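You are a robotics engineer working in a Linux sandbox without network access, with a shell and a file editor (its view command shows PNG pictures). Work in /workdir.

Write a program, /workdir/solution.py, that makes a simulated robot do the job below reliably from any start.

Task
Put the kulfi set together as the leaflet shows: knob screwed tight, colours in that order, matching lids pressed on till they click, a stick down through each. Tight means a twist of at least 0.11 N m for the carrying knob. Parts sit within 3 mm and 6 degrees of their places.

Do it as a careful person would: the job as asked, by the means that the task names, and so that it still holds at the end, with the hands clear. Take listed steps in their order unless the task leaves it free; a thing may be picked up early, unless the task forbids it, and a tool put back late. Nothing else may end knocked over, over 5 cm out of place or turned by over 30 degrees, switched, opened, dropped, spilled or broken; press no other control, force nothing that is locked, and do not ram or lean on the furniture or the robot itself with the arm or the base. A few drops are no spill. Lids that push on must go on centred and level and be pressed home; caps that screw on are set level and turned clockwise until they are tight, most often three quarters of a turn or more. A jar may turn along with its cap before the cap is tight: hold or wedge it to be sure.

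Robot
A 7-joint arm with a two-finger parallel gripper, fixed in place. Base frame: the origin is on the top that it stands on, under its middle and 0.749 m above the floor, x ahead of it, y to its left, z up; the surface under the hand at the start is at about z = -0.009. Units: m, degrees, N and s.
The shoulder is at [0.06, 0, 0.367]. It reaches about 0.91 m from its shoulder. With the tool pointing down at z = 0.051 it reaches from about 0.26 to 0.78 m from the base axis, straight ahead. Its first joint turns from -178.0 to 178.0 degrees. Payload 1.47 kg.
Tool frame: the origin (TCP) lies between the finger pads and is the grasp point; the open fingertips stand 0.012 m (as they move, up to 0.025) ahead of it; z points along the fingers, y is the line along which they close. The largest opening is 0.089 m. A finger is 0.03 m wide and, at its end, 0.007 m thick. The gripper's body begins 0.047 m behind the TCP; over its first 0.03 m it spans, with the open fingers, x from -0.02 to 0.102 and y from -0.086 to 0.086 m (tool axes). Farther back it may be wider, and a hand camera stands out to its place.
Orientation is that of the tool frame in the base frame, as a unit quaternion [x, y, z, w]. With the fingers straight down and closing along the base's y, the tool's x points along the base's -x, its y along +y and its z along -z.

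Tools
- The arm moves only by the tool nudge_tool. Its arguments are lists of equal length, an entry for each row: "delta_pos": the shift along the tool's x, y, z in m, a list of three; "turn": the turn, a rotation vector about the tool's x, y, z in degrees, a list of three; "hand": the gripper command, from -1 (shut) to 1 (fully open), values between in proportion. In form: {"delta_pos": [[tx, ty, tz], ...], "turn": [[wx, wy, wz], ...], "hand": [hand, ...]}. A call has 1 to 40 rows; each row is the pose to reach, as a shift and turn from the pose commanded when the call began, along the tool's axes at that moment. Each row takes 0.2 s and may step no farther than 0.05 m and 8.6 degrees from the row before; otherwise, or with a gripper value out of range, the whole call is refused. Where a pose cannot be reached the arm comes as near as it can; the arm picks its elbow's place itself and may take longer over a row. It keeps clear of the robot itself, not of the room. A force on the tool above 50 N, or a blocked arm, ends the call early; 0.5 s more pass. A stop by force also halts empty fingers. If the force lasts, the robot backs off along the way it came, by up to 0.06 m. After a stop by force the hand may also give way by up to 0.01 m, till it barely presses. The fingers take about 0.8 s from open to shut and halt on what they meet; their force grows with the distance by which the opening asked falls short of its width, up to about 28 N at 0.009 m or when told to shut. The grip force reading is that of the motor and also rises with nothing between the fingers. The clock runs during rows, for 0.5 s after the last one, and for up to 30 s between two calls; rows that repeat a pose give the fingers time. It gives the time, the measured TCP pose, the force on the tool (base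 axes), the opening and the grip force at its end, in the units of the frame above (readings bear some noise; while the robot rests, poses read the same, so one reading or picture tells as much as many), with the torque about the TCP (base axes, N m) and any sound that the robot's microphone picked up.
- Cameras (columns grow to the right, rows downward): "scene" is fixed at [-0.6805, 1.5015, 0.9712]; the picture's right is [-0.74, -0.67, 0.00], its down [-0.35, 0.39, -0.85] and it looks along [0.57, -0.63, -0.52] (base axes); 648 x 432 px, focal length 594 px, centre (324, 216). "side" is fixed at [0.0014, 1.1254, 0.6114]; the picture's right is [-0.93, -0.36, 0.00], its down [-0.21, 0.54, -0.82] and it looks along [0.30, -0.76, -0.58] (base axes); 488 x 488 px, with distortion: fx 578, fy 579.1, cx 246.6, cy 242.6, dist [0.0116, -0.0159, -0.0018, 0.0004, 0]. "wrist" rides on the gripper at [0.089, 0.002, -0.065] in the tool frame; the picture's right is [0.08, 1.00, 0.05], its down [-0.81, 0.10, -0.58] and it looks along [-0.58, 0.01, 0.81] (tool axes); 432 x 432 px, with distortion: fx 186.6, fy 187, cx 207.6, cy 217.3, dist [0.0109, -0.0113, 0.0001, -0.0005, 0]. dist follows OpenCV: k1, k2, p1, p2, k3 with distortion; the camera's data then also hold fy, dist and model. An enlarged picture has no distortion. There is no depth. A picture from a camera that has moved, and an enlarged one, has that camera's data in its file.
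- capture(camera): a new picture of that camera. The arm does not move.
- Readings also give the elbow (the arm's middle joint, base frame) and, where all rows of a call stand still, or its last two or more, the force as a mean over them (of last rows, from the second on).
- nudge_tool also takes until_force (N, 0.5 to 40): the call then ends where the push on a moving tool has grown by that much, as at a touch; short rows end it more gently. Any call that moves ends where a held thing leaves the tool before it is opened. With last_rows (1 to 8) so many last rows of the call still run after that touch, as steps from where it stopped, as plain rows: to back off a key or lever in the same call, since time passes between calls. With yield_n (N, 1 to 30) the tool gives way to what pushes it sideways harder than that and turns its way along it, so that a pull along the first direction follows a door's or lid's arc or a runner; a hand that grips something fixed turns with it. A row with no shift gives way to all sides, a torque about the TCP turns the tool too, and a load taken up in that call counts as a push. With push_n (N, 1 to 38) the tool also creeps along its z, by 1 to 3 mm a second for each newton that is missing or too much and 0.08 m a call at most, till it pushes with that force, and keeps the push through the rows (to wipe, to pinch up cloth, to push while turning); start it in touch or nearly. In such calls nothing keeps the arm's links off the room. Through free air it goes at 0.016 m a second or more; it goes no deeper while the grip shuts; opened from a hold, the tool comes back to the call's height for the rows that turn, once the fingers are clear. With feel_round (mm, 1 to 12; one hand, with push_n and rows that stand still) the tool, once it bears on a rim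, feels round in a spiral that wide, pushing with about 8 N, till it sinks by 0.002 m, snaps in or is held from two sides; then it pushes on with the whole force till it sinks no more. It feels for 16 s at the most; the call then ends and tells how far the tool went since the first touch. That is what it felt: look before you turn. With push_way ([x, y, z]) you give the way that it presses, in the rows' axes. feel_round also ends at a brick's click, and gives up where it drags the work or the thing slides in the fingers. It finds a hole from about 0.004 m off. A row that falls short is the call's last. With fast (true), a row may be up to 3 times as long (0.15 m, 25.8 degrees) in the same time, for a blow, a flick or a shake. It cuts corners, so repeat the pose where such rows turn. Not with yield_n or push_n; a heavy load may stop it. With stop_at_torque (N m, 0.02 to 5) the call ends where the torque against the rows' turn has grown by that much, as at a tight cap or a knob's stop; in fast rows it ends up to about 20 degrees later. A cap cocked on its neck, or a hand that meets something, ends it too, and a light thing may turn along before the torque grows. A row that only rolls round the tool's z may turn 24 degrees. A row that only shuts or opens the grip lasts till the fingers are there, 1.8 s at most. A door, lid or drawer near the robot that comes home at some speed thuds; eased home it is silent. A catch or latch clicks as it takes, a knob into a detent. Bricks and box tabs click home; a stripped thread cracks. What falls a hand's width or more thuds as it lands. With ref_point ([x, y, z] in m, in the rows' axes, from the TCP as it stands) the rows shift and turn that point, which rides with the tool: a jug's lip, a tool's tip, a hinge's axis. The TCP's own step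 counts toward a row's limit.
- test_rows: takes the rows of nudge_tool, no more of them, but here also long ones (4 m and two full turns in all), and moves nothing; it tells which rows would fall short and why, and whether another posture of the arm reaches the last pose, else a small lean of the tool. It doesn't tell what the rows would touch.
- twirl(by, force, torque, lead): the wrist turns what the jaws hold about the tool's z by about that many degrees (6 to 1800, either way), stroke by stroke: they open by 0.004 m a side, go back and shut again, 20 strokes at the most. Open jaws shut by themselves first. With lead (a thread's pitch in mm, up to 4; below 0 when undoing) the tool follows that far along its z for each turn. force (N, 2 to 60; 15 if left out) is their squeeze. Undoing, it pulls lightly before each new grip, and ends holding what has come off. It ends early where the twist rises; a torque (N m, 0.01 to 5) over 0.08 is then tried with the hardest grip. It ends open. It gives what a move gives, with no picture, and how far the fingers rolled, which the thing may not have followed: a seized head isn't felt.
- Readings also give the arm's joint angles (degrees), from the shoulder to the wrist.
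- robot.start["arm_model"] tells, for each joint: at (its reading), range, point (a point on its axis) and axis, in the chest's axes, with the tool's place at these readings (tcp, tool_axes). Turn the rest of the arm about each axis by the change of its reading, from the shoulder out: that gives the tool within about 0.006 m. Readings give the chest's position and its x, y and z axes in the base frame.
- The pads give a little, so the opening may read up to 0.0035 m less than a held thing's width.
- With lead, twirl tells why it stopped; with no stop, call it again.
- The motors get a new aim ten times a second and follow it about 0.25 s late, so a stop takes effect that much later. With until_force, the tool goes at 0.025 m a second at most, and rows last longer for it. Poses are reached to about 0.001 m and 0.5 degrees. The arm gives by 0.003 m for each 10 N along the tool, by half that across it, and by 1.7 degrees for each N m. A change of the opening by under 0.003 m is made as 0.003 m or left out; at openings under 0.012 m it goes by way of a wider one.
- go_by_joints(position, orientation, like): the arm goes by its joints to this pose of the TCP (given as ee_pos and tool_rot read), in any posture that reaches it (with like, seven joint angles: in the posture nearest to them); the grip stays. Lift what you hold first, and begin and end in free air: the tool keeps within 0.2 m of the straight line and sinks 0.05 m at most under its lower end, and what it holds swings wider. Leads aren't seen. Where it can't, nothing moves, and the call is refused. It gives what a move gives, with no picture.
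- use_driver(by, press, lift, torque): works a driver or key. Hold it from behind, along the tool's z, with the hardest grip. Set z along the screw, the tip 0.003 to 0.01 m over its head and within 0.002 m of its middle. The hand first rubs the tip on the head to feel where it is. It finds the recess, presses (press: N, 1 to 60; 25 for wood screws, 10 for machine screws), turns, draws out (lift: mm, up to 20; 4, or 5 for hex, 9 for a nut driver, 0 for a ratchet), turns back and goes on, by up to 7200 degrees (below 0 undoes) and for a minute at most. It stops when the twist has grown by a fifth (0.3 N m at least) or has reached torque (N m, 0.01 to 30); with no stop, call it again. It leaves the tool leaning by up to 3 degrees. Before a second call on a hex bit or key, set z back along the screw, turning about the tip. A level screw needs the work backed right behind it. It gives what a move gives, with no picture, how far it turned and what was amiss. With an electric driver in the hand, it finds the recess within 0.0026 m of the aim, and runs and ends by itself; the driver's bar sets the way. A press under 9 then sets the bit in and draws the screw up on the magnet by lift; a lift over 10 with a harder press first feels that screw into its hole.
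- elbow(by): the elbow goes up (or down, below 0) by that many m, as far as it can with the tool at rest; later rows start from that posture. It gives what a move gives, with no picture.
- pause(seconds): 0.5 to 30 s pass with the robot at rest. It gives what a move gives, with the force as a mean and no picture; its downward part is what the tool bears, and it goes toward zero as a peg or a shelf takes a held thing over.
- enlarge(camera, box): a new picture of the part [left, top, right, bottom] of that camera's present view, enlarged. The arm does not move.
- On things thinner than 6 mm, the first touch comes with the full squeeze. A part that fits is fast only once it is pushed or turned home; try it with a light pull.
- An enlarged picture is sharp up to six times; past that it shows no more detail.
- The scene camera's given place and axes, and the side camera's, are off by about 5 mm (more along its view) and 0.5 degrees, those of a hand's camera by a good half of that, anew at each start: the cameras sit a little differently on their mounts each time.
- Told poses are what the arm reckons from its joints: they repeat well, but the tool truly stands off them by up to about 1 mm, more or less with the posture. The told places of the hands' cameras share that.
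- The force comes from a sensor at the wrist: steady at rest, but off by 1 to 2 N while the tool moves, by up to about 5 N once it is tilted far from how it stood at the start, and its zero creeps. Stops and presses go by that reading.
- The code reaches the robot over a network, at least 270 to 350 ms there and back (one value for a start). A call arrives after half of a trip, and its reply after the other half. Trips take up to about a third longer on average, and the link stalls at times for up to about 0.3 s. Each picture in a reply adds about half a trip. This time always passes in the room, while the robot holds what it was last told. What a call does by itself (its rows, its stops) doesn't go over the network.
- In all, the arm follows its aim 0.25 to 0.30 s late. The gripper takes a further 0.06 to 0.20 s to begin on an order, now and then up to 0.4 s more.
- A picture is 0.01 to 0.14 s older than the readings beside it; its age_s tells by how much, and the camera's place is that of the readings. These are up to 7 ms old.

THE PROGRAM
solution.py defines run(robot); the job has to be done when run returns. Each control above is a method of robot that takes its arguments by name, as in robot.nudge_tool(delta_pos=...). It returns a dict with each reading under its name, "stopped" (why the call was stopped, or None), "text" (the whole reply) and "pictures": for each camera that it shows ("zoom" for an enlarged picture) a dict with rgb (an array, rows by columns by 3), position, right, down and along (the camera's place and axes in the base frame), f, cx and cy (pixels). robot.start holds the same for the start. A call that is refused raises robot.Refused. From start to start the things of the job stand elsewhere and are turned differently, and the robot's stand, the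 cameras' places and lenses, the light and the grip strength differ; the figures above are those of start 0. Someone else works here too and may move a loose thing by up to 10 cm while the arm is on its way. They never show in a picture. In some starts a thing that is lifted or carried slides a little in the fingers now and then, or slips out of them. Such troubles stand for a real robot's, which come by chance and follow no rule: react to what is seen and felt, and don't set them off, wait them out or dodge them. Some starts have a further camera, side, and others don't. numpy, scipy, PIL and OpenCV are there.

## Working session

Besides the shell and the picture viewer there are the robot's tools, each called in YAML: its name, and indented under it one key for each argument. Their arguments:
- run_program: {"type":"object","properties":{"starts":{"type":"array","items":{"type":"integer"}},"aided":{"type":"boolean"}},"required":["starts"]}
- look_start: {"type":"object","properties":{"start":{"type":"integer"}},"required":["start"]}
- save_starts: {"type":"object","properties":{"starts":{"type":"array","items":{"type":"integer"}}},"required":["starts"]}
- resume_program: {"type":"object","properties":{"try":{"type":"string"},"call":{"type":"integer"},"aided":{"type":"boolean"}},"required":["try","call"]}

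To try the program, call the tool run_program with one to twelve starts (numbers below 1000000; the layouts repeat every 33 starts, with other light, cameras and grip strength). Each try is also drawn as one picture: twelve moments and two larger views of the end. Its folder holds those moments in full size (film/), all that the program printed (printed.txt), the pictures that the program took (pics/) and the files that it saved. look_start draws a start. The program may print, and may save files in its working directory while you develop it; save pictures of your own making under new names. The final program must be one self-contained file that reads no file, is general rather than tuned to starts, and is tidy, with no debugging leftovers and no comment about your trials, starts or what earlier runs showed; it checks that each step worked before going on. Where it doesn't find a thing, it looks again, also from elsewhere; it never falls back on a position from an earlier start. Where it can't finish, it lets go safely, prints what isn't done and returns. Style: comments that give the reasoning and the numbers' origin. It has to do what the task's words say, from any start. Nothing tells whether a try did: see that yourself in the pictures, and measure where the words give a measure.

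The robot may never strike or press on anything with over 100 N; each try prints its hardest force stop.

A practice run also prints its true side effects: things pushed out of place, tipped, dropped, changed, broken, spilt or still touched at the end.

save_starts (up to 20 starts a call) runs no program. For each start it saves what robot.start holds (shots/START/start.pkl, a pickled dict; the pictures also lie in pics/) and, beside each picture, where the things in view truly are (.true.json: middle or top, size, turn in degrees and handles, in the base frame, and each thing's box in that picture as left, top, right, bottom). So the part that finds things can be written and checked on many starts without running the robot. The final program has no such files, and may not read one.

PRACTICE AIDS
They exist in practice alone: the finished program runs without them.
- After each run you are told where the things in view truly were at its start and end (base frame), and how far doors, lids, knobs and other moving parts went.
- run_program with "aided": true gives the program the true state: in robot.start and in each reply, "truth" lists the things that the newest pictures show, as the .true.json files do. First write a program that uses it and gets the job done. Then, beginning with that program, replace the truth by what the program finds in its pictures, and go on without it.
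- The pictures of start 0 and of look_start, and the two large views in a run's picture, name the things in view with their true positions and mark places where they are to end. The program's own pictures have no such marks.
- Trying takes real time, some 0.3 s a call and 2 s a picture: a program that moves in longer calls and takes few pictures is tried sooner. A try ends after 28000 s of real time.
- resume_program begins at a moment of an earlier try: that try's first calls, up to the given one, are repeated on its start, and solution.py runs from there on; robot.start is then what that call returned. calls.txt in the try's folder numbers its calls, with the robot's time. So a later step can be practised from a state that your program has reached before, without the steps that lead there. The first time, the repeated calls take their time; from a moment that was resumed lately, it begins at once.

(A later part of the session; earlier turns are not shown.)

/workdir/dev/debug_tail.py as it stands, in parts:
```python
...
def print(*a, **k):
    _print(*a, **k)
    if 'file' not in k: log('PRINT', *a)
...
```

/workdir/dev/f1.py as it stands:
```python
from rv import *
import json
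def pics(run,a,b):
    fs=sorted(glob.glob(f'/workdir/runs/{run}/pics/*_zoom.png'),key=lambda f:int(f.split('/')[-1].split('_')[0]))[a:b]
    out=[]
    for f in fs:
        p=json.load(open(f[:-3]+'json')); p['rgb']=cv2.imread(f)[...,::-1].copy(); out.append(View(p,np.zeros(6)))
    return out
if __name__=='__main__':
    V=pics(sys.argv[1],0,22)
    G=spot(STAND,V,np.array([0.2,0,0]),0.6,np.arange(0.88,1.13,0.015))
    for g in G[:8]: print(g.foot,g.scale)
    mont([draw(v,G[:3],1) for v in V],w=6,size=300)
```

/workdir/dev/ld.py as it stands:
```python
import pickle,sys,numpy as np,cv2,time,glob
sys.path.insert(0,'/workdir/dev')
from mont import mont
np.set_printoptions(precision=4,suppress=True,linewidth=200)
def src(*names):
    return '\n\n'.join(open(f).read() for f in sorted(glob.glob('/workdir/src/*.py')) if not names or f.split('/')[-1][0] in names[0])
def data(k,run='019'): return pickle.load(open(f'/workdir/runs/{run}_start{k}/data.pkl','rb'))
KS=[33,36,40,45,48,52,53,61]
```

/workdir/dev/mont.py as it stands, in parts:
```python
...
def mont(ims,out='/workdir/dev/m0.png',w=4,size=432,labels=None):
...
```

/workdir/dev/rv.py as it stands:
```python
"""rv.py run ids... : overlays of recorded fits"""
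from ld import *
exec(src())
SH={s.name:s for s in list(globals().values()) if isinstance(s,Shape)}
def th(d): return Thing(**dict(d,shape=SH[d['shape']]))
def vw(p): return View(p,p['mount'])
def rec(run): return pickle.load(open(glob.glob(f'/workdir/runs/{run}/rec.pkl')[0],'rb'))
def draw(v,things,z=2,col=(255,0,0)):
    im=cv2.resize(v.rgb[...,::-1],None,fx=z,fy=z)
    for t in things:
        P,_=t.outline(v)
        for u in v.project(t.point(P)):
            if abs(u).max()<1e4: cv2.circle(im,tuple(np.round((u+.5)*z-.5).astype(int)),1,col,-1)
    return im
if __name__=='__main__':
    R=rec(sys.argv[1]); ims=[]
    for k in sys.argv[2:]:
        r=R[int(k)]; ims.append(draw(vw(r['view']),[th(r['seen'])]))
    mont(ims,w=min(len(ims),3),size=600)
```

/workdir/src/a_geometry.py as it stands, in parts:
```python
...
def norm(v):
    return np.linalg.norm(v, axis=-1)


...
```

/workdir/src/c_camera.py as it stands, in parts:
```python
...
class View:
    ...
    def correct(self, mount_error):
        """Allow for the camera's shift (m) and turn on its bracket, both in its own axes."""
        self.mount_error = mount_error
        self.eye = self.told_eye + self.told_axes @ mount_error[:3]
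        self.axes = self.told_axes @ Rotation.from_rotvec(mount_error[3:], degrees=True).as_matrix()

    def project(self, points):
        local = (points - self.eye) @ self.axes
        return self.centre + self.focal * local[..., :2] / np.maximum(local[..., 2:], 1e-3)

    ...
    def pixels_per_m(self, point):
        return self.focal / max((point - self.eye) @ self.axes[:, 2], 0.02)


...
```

View /workdir/runs/031_start219/film.png

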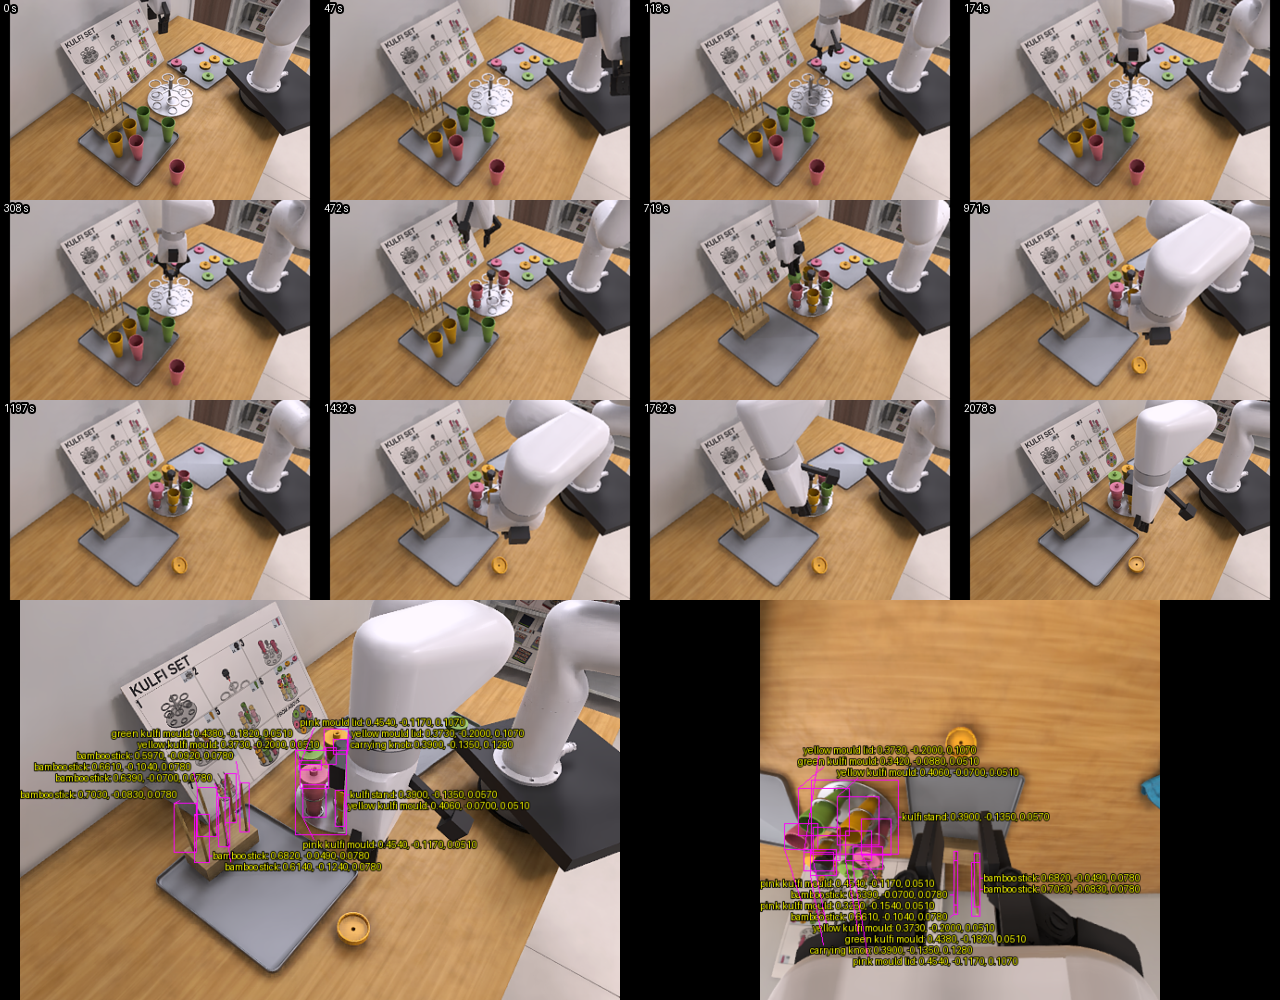

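```bash
cd /workdir/dev; grep -v REFUSED ../runs/031_start214/log.txt | grep -v '^      [a-z]' | cut -c1-190 | awk '/persist.*mould/{exit} {print}' | grep -v "approach at" | head -80; grep -v REFUSED ../runs/031_start215/log.txt | grep -B6 -A8 SETBACK | cut -c1-190
```

```text
[64 90s] take_stock #0
[64 90s] study black stand [280.9 183.9  -0.2] tilt 0.0 m 0.80 s 1.044 mount [ 5.9  1.9  2.6 -1.7 -1.   1.8] ['yellow', 'green', 'pink']
[64 90s] persist> ======== black knob r 0.287 real 172
[65 115s] approach> grip [355.9  21.   44.6] yaw 26 lean -5 q [ 13. -24.  -7. 152.  -6.  56. -20.]
[69 122s]   #1 recheck black knob [356.4  19.3   5.3] tilt 0.0 m 0.76 d(tool) [0.7 1.7 0.6] turn [0. 0. 0.]
[69 122s] recheck black knob [356.4  19.3   5.3] tilt 0.0 m 0.76
[71 124s]   #2 measure_straddle black knob [356.4  17.1   5.5] tilt 2.7 m 0.08 d(tool) [ 0.1  2.9 -0.2] turn [ 1.7 -2.1 -0.2]
[71 124s] SETBACK Unseen the black knob is not where it should be
[105 167s] follow_stand black stand [280.1 184.6  -0.2] tilt 0.0 m 0.80 yaw -85.1
[120 196s] follow_stand black stand [280.9 184.   -0.2] tilt 0.0 m 0.80 yaw -85.3
[120 196s] take_stock #3
[135 253s]   #4 look_round black knob [339.1 -47.9  20.1] tilt 89.8 m 0.61 d(tool) [-2.1  0.2  0.7] turn [ 0.7 -0.4  0.6]
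[135 253s] look_round [1, 1, 1, 1, 1, 1, 1]
      * black knob [339.1 -47.9  20.1] tilt 89.8 m 0.61
[136 258s] approach> grip [357.  -20.2  31.6] yaw -176 lean -40 q [ 91.  38. -75. 123.   1.  83. 130.]
[141 269s]   #5 recheck black knob [339.7 -47.2  20.1] tilt 89.8 m 0.68 d(tool) [-0.6 -0.3 -0.7] turn [-0.1 -0.   0.1]
[141 269s] recheck black knob [339.7 -47.2  20.1] tilt 89.8 m 0.68
[143 272s]   #6 measure_straddle black knob [340.  -47.4  20.5] tilt 90.3 m 0.72 d(tool) [ 0.1 -0.3 -0.1] turn [-0.1  0.5  0. ]
[145 282s] close opening 33.5 of 32.6 held [12.6 -0.2 33.6] F [ 1.  -0.3  2.1] q [ 72.  58. -48. 129.  18.  55. 130.]
[145 282s] approach> grip [286.1 190.2 158.4] yaw 10 lean -40 q [ 88.   9. -46. 125.   0.  88. -10.]
[154 299s]   #7 fit_held black knob [277.2 180.5 150.7] tilt 2.0 m 0.09 d(tool) [-3.9 -0.6  1.2] turn [ 0.1 -1.9 -0. ]
[154 299s]   #8 fit_held black knob [277.1 179.4 150.9] tilt 13.7 m 0.17 d(tool) [-11.   -0.    8.2] turn [-0.1 13.9  0.1]
[158 304s]   #9 fit_held black knob [279.3 183.1 144.8] tilt 0.3 m 0.10 d(tool) [-3.9 -0.6  0.3] turn [ 0.1  0.  -0.1]
[158 304s]   #10 fit_held black knob [277.4 179.7 144.4] tilt 11.4 m 0.20 d(tool) [-11.1  -0.1   7.9] turn [-0.2 11.4  0.2]
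[159 306s] lower False off [0. 0. 0.] foot-seat [ 1.4  1.3 19.9] F [-0.9 -2.9 17. ] q [ 80.  20. -38. 126.   6.  79. -14.]
[163 312s]   #11 fit_held black knob [276.1 178.4 150.6] tilt 4.3 m 0.10 d(tool) [-5.3 -0.2  2.2] turn [-0.4 -4.2  0.3]
[163 312s]   #12 fit_held black knob [277.  179.1 150.9] tilt 10.2 m 0.16 d(tool) [-10.7   0.1   6.9] turn [-0.2 10.3  0.2]
[167 317s]   #13 fit_held black knob [282.3 185.4 132.6] tilt 0.9 m 0.22 d(tool) [ 4.7 -0.1  7.6] turn [-0.3  1.3  0.3]
[167 317s]   #14 fit_held black knob [277.3 178.3 132.1] tilt 11.9 m 0.20 d(tool) [ 4.4 -0.1  9.5] turn [ -1.4 -11.4   0.9]
[168 319s] lower False off [0. 0. 0.] foot-seat [ 0.8  1.2 18.2] F [-0.3 -2.2 10.7] q [ 80.  20. -38. 126.   6.  78. -14.]
[172 323s]   #15 fit_held black knob [280.5 183.5 132.1] tilt 0.5 m 0.17 d(tool) [ 4.4 -0.1  7.4] turn [ 0.   0.1 -0. ]
[172 323s]   #16 fit_held black knob [276.4 176.5 131.6] tilt 12.9 m 0.28 d(tool) [ 4.5 -0.1  9.1] turn [ -2.1 -12.1   1.4]
[173 325s] lower False off [-0.6 -0.7  0. ] foot-seat [ 0.5  0.6 18. ] F [ 1.  -0.9  9.7] q [ 80.  19. -38. 127.   5.  78. -13.]
[177 329s]   #17 fit_held black knob [281.2 184.6 132.9] tilt 3.6 m 0.16 d(tool) [ 5.2 -0.5  5.4] turn [-0.5 -3.5  0.4]
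[177 329s]   #18 fit_held black knob [275.9 176.8 131.6] tilt 14.3 m 0.29 d(tool) [ 4.  -0.4  9.3] turn [ -1.8 -14.1   1.2]
[178 331s] lower False off [0.6 0.7 0. ] foot-seat [ 1.4  1.7 17.6] F [ 1.4 -1.1  9.2] q [ 79.  20. -37. 126.   6.  78. -13.]
[182 336s]   #19 fit_held black knob [277.4 182.2 124.6] tilt 0.2 m 0.11 d(tool) [ 3.7 -0.2  7.2] turn [-0.1  0.5  0.1]
[182 336s]   #20 fit_held black knob [272. 174. 124.] tilt 15.5 m 0.25 d(tool) [ 4.2 -0.3  9.2] turn [ -2.3 -15.    1.4]
[183 338s] lower False off [-0.9  0.2  0. ] foot-seat [-2.   0.3 14.6] F [-0.9 -1.2  0.3] q [ 79.  19. -37. 127.   6.  77. -13.]
[187 342s]   #21 fit_held black knob [280.5 180.8 124.8] tilt 1.7 m 0.18 d(tool) [ 3.9 -0.3  6.9] turn [-0.8  1.6  0.7]
[187 342s]   #22 fit_held black knob [274.2 172.3 123.9] tilt 15.2 m 0.28 d(tool) [ 4.2 -0.3  9.3] turn [ -1.9 -14.7   1.2]
[188 344s] lower False off [ 0.9 -0.2  0. ] foot-seat [-0.  -1.1 14.1] F [-0.2 -3.3 -0.2] q [ 78.  20. -36. 127.   5.  77. -13.]
[192 349s]   #23 fit_held black knob [278.3 180.5 122.3] tilt 1.5 m 0.11 d(tool) [ 3.6 -0.3  7.4] turn [-0.8  1.3  0.7]
[192 349s]   #24 fit_held black knob [272.3 171.8 121.8] tilt 16.7 m 0.27 d(tool) [ 4.3 -0.4  9.3] turn [ -2.6 -16.    1.6]
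[193 351s] lower False off [ 0.3 -0.9  0. ] foot-seat [-0.  -1.3 13.6] F [-0.9 -1.6 -0.2] q [ 78.  19. -36. 127.   5.  77. -13.]
[197 355s]   #25 fit_held black knob [277.8 181.9 123.7] tilt 0.8 m 0.13 d(tool) [ 3.5 -0.1  7.1] turn [-0.4  1.4  0.4]
[197 355s]   #26 fit_held black knob [271.2 173.1 123.3] tilt 16.7 m 0.24 d(tool) [ 3.9 -0.1  9.3] turn [ -1.6 -15.9   1. ]
[198 357s] lower False off [-0.3  0.9  0. ] foot-seat [-1.6  0.7 14.8] F [-1.7 -1.8  0.1] q [ 77.  19. -35. 127.   5.  77. -13.]
[202 364s]   #27 fit_held black knob [278.6 182.  141.6] tilt 3.0 m 0.13 d(tool) [4.2 0.  7.1] turn [ 0. -3. -0.]
[202 364s]   #28 fit_held black knob [274.4 174.7 141. ] tilt 15.7 m 0.32 d(tool) [ 4.4 -0.3  9.3] turn [ -2.8 -15.4   1.8]
[206 369s]   #29 fit_held black knob [277.7 181.8 123.7] tilt 0.9 m 0.16 d(tool) [ 3.4 -0.1  7.4] turn [-0.6  1.1  0.5]
[206 369s]   #30 fit_held black knob [271.6 173.5 123. ] tilt 16.1 m 0.27 d(tool) [ 4.1 -0.2  9.4] turn [ -1.8 -15.6   1.1]
[207 371s] lower False off [0. 0. 0.] foot-seat [-0.7 -0.1 15.1] F [-1.4 -2.2 -0.3] q [ 75.  19. -33. 127.   4.  78. -12.]
[211 376s]   #31 fit_held black knob [276.6 180.1 121.1] tilt 5.5 m 0.15 d(tool) [4.9 0.4 5.5] turn [-0.9 -5.1  0.7]
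[211 376s]   #32 fit_held black knob [270.6 173.2 119.9] tilt 16.9 m 0.29 d(tool) [ 4.4 -0.4  9.2] turn [ -2.2 -16.4   1.4]
[212 378s] lower False off [-1.7 -0.6  0. ] foot-seat [-2.1 -1.  14.8] F [ 0.2 -0.2 -0.1] q [ 75.  18. -33. 128.   4.  77. -12.]
[216 383s]   #33 fit_held black knob [281.  181.7 124.6] tilt 3.0 m 0.16 d(tool) [ 3.3 -0.3  7.3] turn [-0.4  3.8  0.4]
[216 383s]   #34 fit_held black knob [274.6 172.2 124.1] tilt 17.6 m 0.29 d(tool) [ 4.7 -0.3  8.7] turn [ -2.6 -16.4   1.6]
[217 385s] lower False off [1.7 0.6 0. ] foot-seat [ 0.5 -1.  13.3] F [-0.5 -3.6 -0.2] q [ 74.  19. -32. 127.   4.  77. -11.]
[221 390s]   #35 fit_held black knob [276.7 183.2 124.2] tilt 0.9 m 0.15 d(tool) [ 3.5 -0.2  7.1] turn [-0.5  0.5  0.4]
[221 390s]   #36 fit_held black knob [271.1 174.7 123.6] tilt 17.4 m 0.30 d(tool) [ 4.6 -0.3  8.9] turn [ -2.6 -16.7   1.6]
[222 392s] lower False off [-1.4  1.2  0. ] foot-seat [-1.5  0.9 14.1] F [-0.9 -0.7 -0.3] q [ 74.  18. -32. 127.   4.  77. -11.]
[226 396s]   #37 fit_held black knob [281.1 180.6 124.7] tilt 2.1 m 0.11 d(tool) [ 3.2 -0.2  7.2] turn [-0.7  1.9  0.6]
[226 396s]   #38 fit_held black knob [274.9 172.1 124. ] tilt 16.6 m 0.29 d(tool) [ 4.4 -0.2  8.9] turn [ -2.1 -16.3   1.3]
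[227 398s] lower False off [ 1.4 -1.2  0. ] foot-seat [ 1.4 -0.9 14.3] F [-0.4 -0.6 -0.2] q [ 74.  18. -32. 127.   4.  77. -11.]
[231 403s]   #39 fit_held black knob [279.  181.6 121.6] tilt 4.0 m 0.12 d(tool) [ 2.9 -0.1  7.7] turn [-0.3  4.   0.2]
[231 403s]   #40 fit_held black knob [272.5 172.1 120.9] tilt 17.2 m 0.30 d(tool) [ 4.6 -0.2  9. ] turn [ -2.5 -16.9   1.5]
[232 405s] lower False off [-0.3 -1.8  0. ] foot-seat [-0.9 -1.7 14.4] F [ 0.1  0.2 -0.1] q [ 73.  18. -31. 128.   4.  77. -11.]
[236 410s]   #41 fit_held black knob [275.8 180.3 122.4] tilt 4.8 m 0.11 d(tool) [ 3.7 -0.1  6.7] turn [-0.8 -4.   0.6]
[236 410s]   #42 fit_held black knob [271.4 173.8 122.1] tilt 17.9 m 0.30 d(tool) [ 4.5 -0.2  8.4] turn [ -2.4 -17.    1.5]
[237 412s] lower False off [0.3 1.8 0. ] foot-seat [-2.4 -0.5 15. ] F [ 0.1 -0.2 -0.5] q [ 73.  18. -30. 127.   4.  78. -11.]
[237 412s] SETBACK Unseen the knob does not go into its seat
[237 412s] approach> grip [357.  -20.2  31.6] yaw -176 lean -40 q [ 91.  38. -75. 123.   1.  83. 130.]
[244 424s]   #43 fit_held black knob [365.7  -6.8  64.1] tilt 85.6 m 0.14 d(tool) [ 3.9 -0.1  6.8] turn [-0.  -4.3  0. ]
[244 424s]   #44 fit_held black knob [364.7  -6.7  55.4] tilt 72.7 m 0.33 d(tool) [ 4.  -0.2  9. ] turn [ -1.5 -17.2   0.9]
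[247 435s] put_back [370.9  -0.3  46.2]
[281 479s] follow_stand black stand [279.9 184.3  -0.2] tilt 0.0 m 0.80 yaw -85.0
[296 508s] follow_stand black stand [281.  184.1  -0.2] tilt 0.0 m 0.80 yaw -85.3
[296 508s] take_stock #45
[311 565s]   #46 look_round black knob [323.4 -32.8  12.6] tilt 71.1 m 0.69 d(tool) [-2.  -0.5  1.4] turn [0.2 0.  0.9]
[461 956s] persist> ======== yellow lid r 0.324 real 1059
[463 960s] approach> grip [410.1 -56.5  41.9] yaw 19 lean 0 q [-12. -16.   3. 147.   1.  48. -20.]
[466 965s] approach at [-11.   7.   2. 153.  -0.  20. -19.]
[467 965s]   #69 recheck yellow lid [410.7 -56.1   3.9] tilt 0.0 m 0.85 d(tool) [ 0.7 -0.3  1.5] turn [0. 0. 0.]
[467 965s] recheck yellow lid [410.7 -56.1   3.9] tilt 0.0 m 0.85
[469 967s]   #70 measure_straddle yellow lid [411.1 -56.    4.5] tilt 0.1 m 0.78 d(tool) [ 0.4 -0.  -0.6] turn [ 0.1 -0.   0. ]
[472 974s] SETBACK Setback the fingers missed the yellow lid
[475 980s] approach> grip [410.7 -56.1  40.4] yaw 19 lean 0 q [-12. -16.   3. 147.   1.  48. -20.]
[478 984s] approach at [-10.   7.   1. 153.  -0.  20. -19.]
[479 984s]   #71 recheck yellow lid [410.7 -56.1   3.9] tilt 0.0 m -0.00 d(tool) [0. 0. 0.] turn [0. 0. 0.]
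[479 984s] SETBACK Unseen the yellow lid is no longer where it was
[512 1021s] follow_stand black stand [318.2 247.5  -0.1] tilt 0.0 m 0.77 yaw -67.2
[527 1051s] follow_stand black stand [318.3 247.9  -0.1] tilt 0.0 m 0.77 yaw -67.2
[527 1051s] take_stock #72
      stick [375.  527.5   7. ] tilt 3.5 m 0.61
      stick [343.  524.4   6.9] tilt 1.9 m 0.40
      stick [377.5 486.    6.9] tilt 2.7 m 0.59
      stick [346.6 482.9   7. ] tilt 2.1 m 0.37
      stick [371.  569.5   6.9] tilt 2.6 m 0.52
```

```bash
cd /workdir/dev; cat > u1.py <<'E'
from f1 import *
R=rec('031_start219'); m=R[66]['view']['mount']
V=pics('031_start219',0,1000)
P=np.array([0.483,0.161,0.01])
C=[v for v in V if abs(v.project(P)-216).max()<50 and norm(v.eye-P)<0.42]
for v in C: v.correct(m)
print(len(C))
pickle.dump([dict(rgb=v.rgb, f=v.focal, cx=v.centre[0]+.5, cy=v.centre[1]+.5, position=v.told_eye, right=v.told_axes[:,0], down=v.told_axes[:,1], along=v.told_axes[:,2], mount=m) for v in C],open('up.pkl','wb'))
def crop(v,r=0.04):
    u=v.project(P); h=int(r*v.pixels_per_m(P)*1.3); return cv2.getRectSubPix(v.rgb[...,::-1].copy(),(2*h,2*h),tuple(u))
mont([crop(v) for v in C[:5]+C[-5:]],w=5,size=360)
E
python3 u1.py
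```

```text
74
```

View /workdir/dev/m0.png

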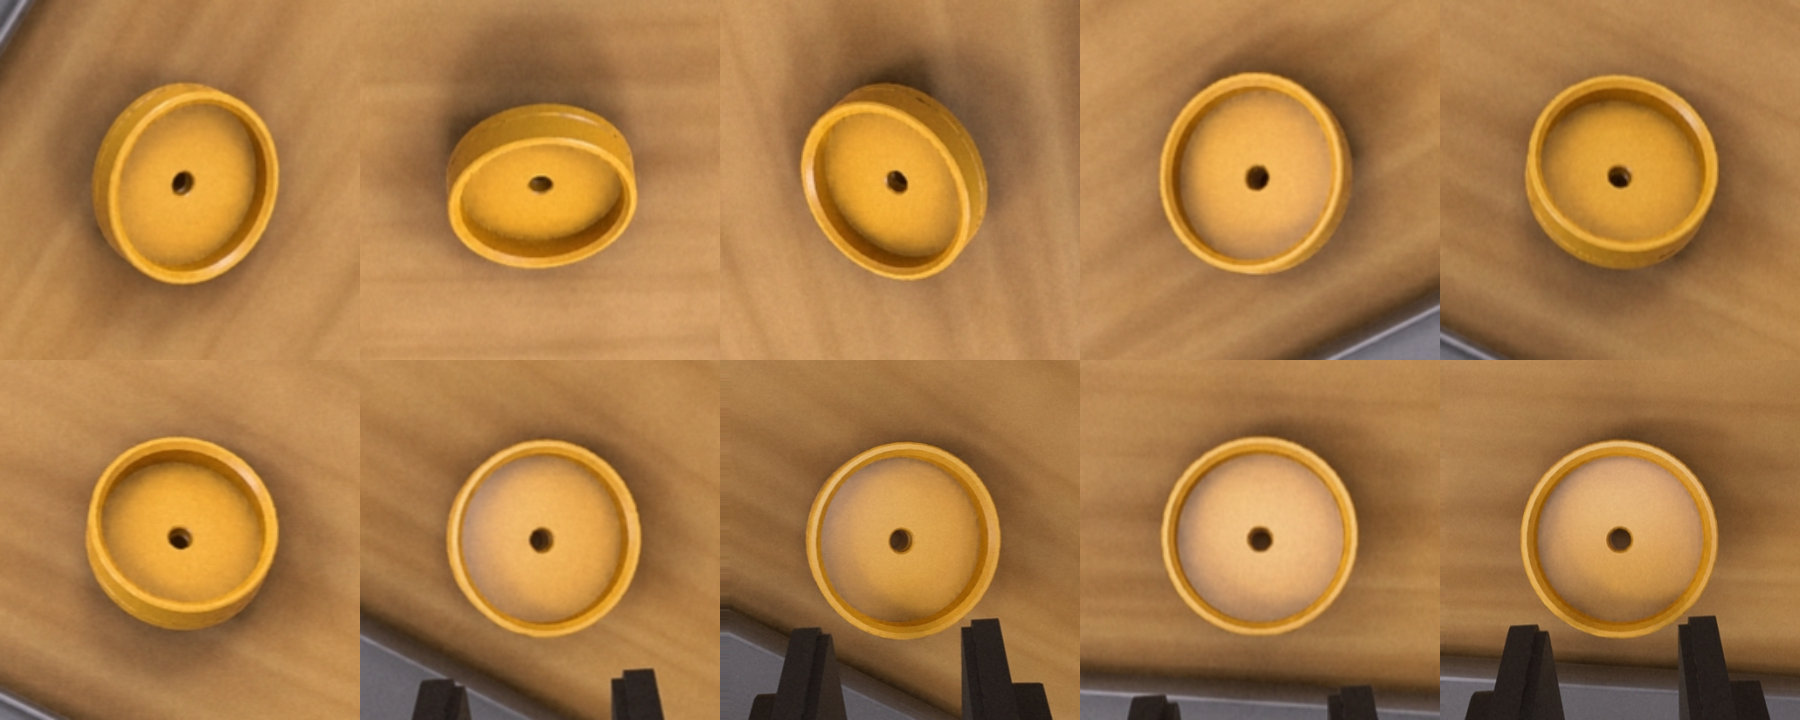

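```bash
cd /workdir/dev; python3 rv.py 031_start214 4 5 6 7 28 46; grep -v REFUSED ../runs/031_start214/log.txt | grep -v '^      [a-z]' | cut -c1-190 | awk '/persist.*mould/{exit} /#46/{p=1} p{print}' | grep -v "approach at" | head -40
```

```text
[311 565s]   #46 look_round black knob [323.4 -32.8  12.6] tilt 71.1 m 0.69 d(tool) [-2.  -0.5  1.4] turn [0.2 0.  0.9]
[311 565s] look_round [1, 1, 1, 1, 1, 1, 1]
      * black knob [323.4 -32.8  12.6] tilt 71.1 m 0.69
[312 569s] approach> grip [335.2  -5.   32.4] yaw 1 lean 45 q [  5. -16.  14. 147. -17.  67. -40.]
[316 576s]   #47 recheck black knob [323.9 -33.   12.6] tilt 71.1 m 0.74 d(tool) [ 0.   0.2 -0. ] turn [-0.3 -0.  -0.7]
[316 576s] recheck black knob [323.9 -33.   12.6] tilt 71.1 m 0.74
[318 579s]   #48 measure_straddle black knob [323.7 -32.6  12.3] tilt 70.2 m 0.72 d(tool) [-0.   0.  -0.2] turn [0.5 0.9 0.5]
[319 587s] SETBACK Setback the fingers met something on the way to the black knob
[322 595s] approach> grip [335.   -5.9  32.8] yaw -179 lean -50 q [-10. -22.  25. 151.  -9.  62. 130.]
[326 603s]   #49 recheck black knob [324.2 -32.7  12.6] tilt 71.1 m 0.72 d(tool) [-0.4 -0.6 -0.1] turn [-0.3 -0.   0.8]
[326 603s] recheck black knob [324.2 -32.7  12.6] tilt 71.1 m 0.72
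[328 605s]   #50 measure_straddle black knob [324.  -32.9  13.6] tilt 71.1 m 0.75 d(tool) [ 0.7  0.  -0.9] turn [-0.1  0.   0.1]
[329 614s] SETBACK Setback the fingers met something on the way to the black knob
[332 622s] approach> grip [333.9  -9.7  33.6] yaw 2 lean 70 q [ -6. -33.   5. 161.   2.  52. -70.]
[336 630s]   #51 recheck black knob [322.9 -33.4  12.6] tilt 71.1 m 0.74 d(tool) [-1.2 -0.9  0. ] turn [ 0. -0.  0.]
[336 630s] recheck black knob [322.9 -33.4  12.6] tilt 71.1 m 0.74
[338 633s]   #52 measure_straddle black knob [323.4 -32.5  13.2] tilt 70.5 m 0.63 d(tool) [ 0.9  0.2 -0.9] turn [-0.   0.5 -0. ]
[340 644s] close opening 32.5 of 32.6 held [-24.4   0.3  18.9] F [0.2 0.1 0.3] q [  2.  20.  -7. 165. -16.  -4. -56.]
[340 644s] approach> grip [290.9 178.3 154.1] yaw 112 lean 70 q [ -64.   57.   76.  130.    0.   83. -120.]
[349 660s]   #53 fit_held black knob [280.7 183.3 149.6] tilt 0.7 m 0.67 d(tool) [ 0.6 -0.3 -0.6] turn [0.1 0.6 0.3]
[349 660s]   #54 fit_held black knob [280.7 183.3 149.6] tilt 0.7 m 0.67 d(tool) [ 0.6 -0.3 -0.6] turn [0.1 0.6 0.3]
[352 667s] lower True off [0. 0. 0.] foot-seat [ 0.5 -0.2  0.5] F [ 0.4 -0.5  0.5] q [ -56.   64.   63.  128.   -8.   75. -124.]
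[356 674s] approach> grip [281.  184.1 161.3] yaw 90 lean 0 q [ 40. -31.  -0. 159.  -0.  52. -90.]
[361 681s]   #55 measure_screw black knob [280.8 184.3 123.4] tilt 0.4 m 0.74 d(tool) [ 0.2 -0.2 -0.7] turn [-0.3  0.1 -0. ]
[363 683s]   #56 measure_straddle black knob [280.5 184.  123.5] tilt 0.2 m 0.74 d(tool) [-0.  -0.2 -0.8] turn [-0.1  0.2 -0. ]
[365 688s] close opening 33.3 of 32.6 held [ 0.   0.2 38.6] F [-0.1 -0.   0.7] q [ 40. -16.  -1. 165.  -0.  31. -90.]
[369 705s] close opening 33.3 of 32.6 held [-0.9  0.2 38.6] F [-0.2 -0.2  0.3] q [ 40. -16.  -0. 165.  -0.  30. -90.]
[373 720s] close opening 33.3 of 32.6 held [-0.5  0.2 38.5] F [-0.2 -0.5  0.2] q [ 40. -16.  -0. 165.  -0.  30. -90.]
[377 736s] close opening 33.3 of 32.6 held [-0.   0.4 38.4] F [-0.2 -0.2  0.3] q [ 40. -16.  -0. 165.  -0.  30. -90.]
[381 753s] close opening 33.3 of 32.6 held [-0.4  0.3 38.5] F [-0.2 -0.1  0.1] q [ 40. -15.  -0. 165.  -0.  30. -90.]
[385 769s] close opening 33.3 of 32.6 held [-0.4  0.2 38.7] F [ 0.1 -0.5  0.4] q [ 40. -15.  -1. 165.   0.  30. -90.]
[389 785s] close opening 33.3 of 32.6 held [-0.6  0.2 39. ] F [-0.1 -0.1  0.5] q [ 40. -15.  -0. 165.  -0.  30. -90.]
[393 802s] close opening 33.3 of 32.6 held [-0.3  0.2 38.8] F [-0.  -0.4  0.4] q [ 40. -15.  -0. 166.  -0.  30. -90.]
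[397 820s] close opening 33.3 of 32.6 held [-0.3  0.2 38.8] F [ 0.4 -0.2  0.2] q [ 40. -15.  -0. 165.  -0.  30. -90.]
[401 835s] close opening 33.3 of 32.6 held [-0.   0.1 38.8] F [ 0.7 -0.   0. ] q [ 40. -15.  -0. 166.  -0.  30. -90.]
[410 854s] screw None M [ 6.  5. 20.] F [ 0.2 -0.   0.6] z [281.3 183.5 156.4]
[412 857s]   #57 measure_inspect black knob [281.5 184.1 118.4] tilt 0.2 m 0.63 d(tool) [ 0.4 -0.1 -0.3] turn [0.2 0.1 0. ]
```

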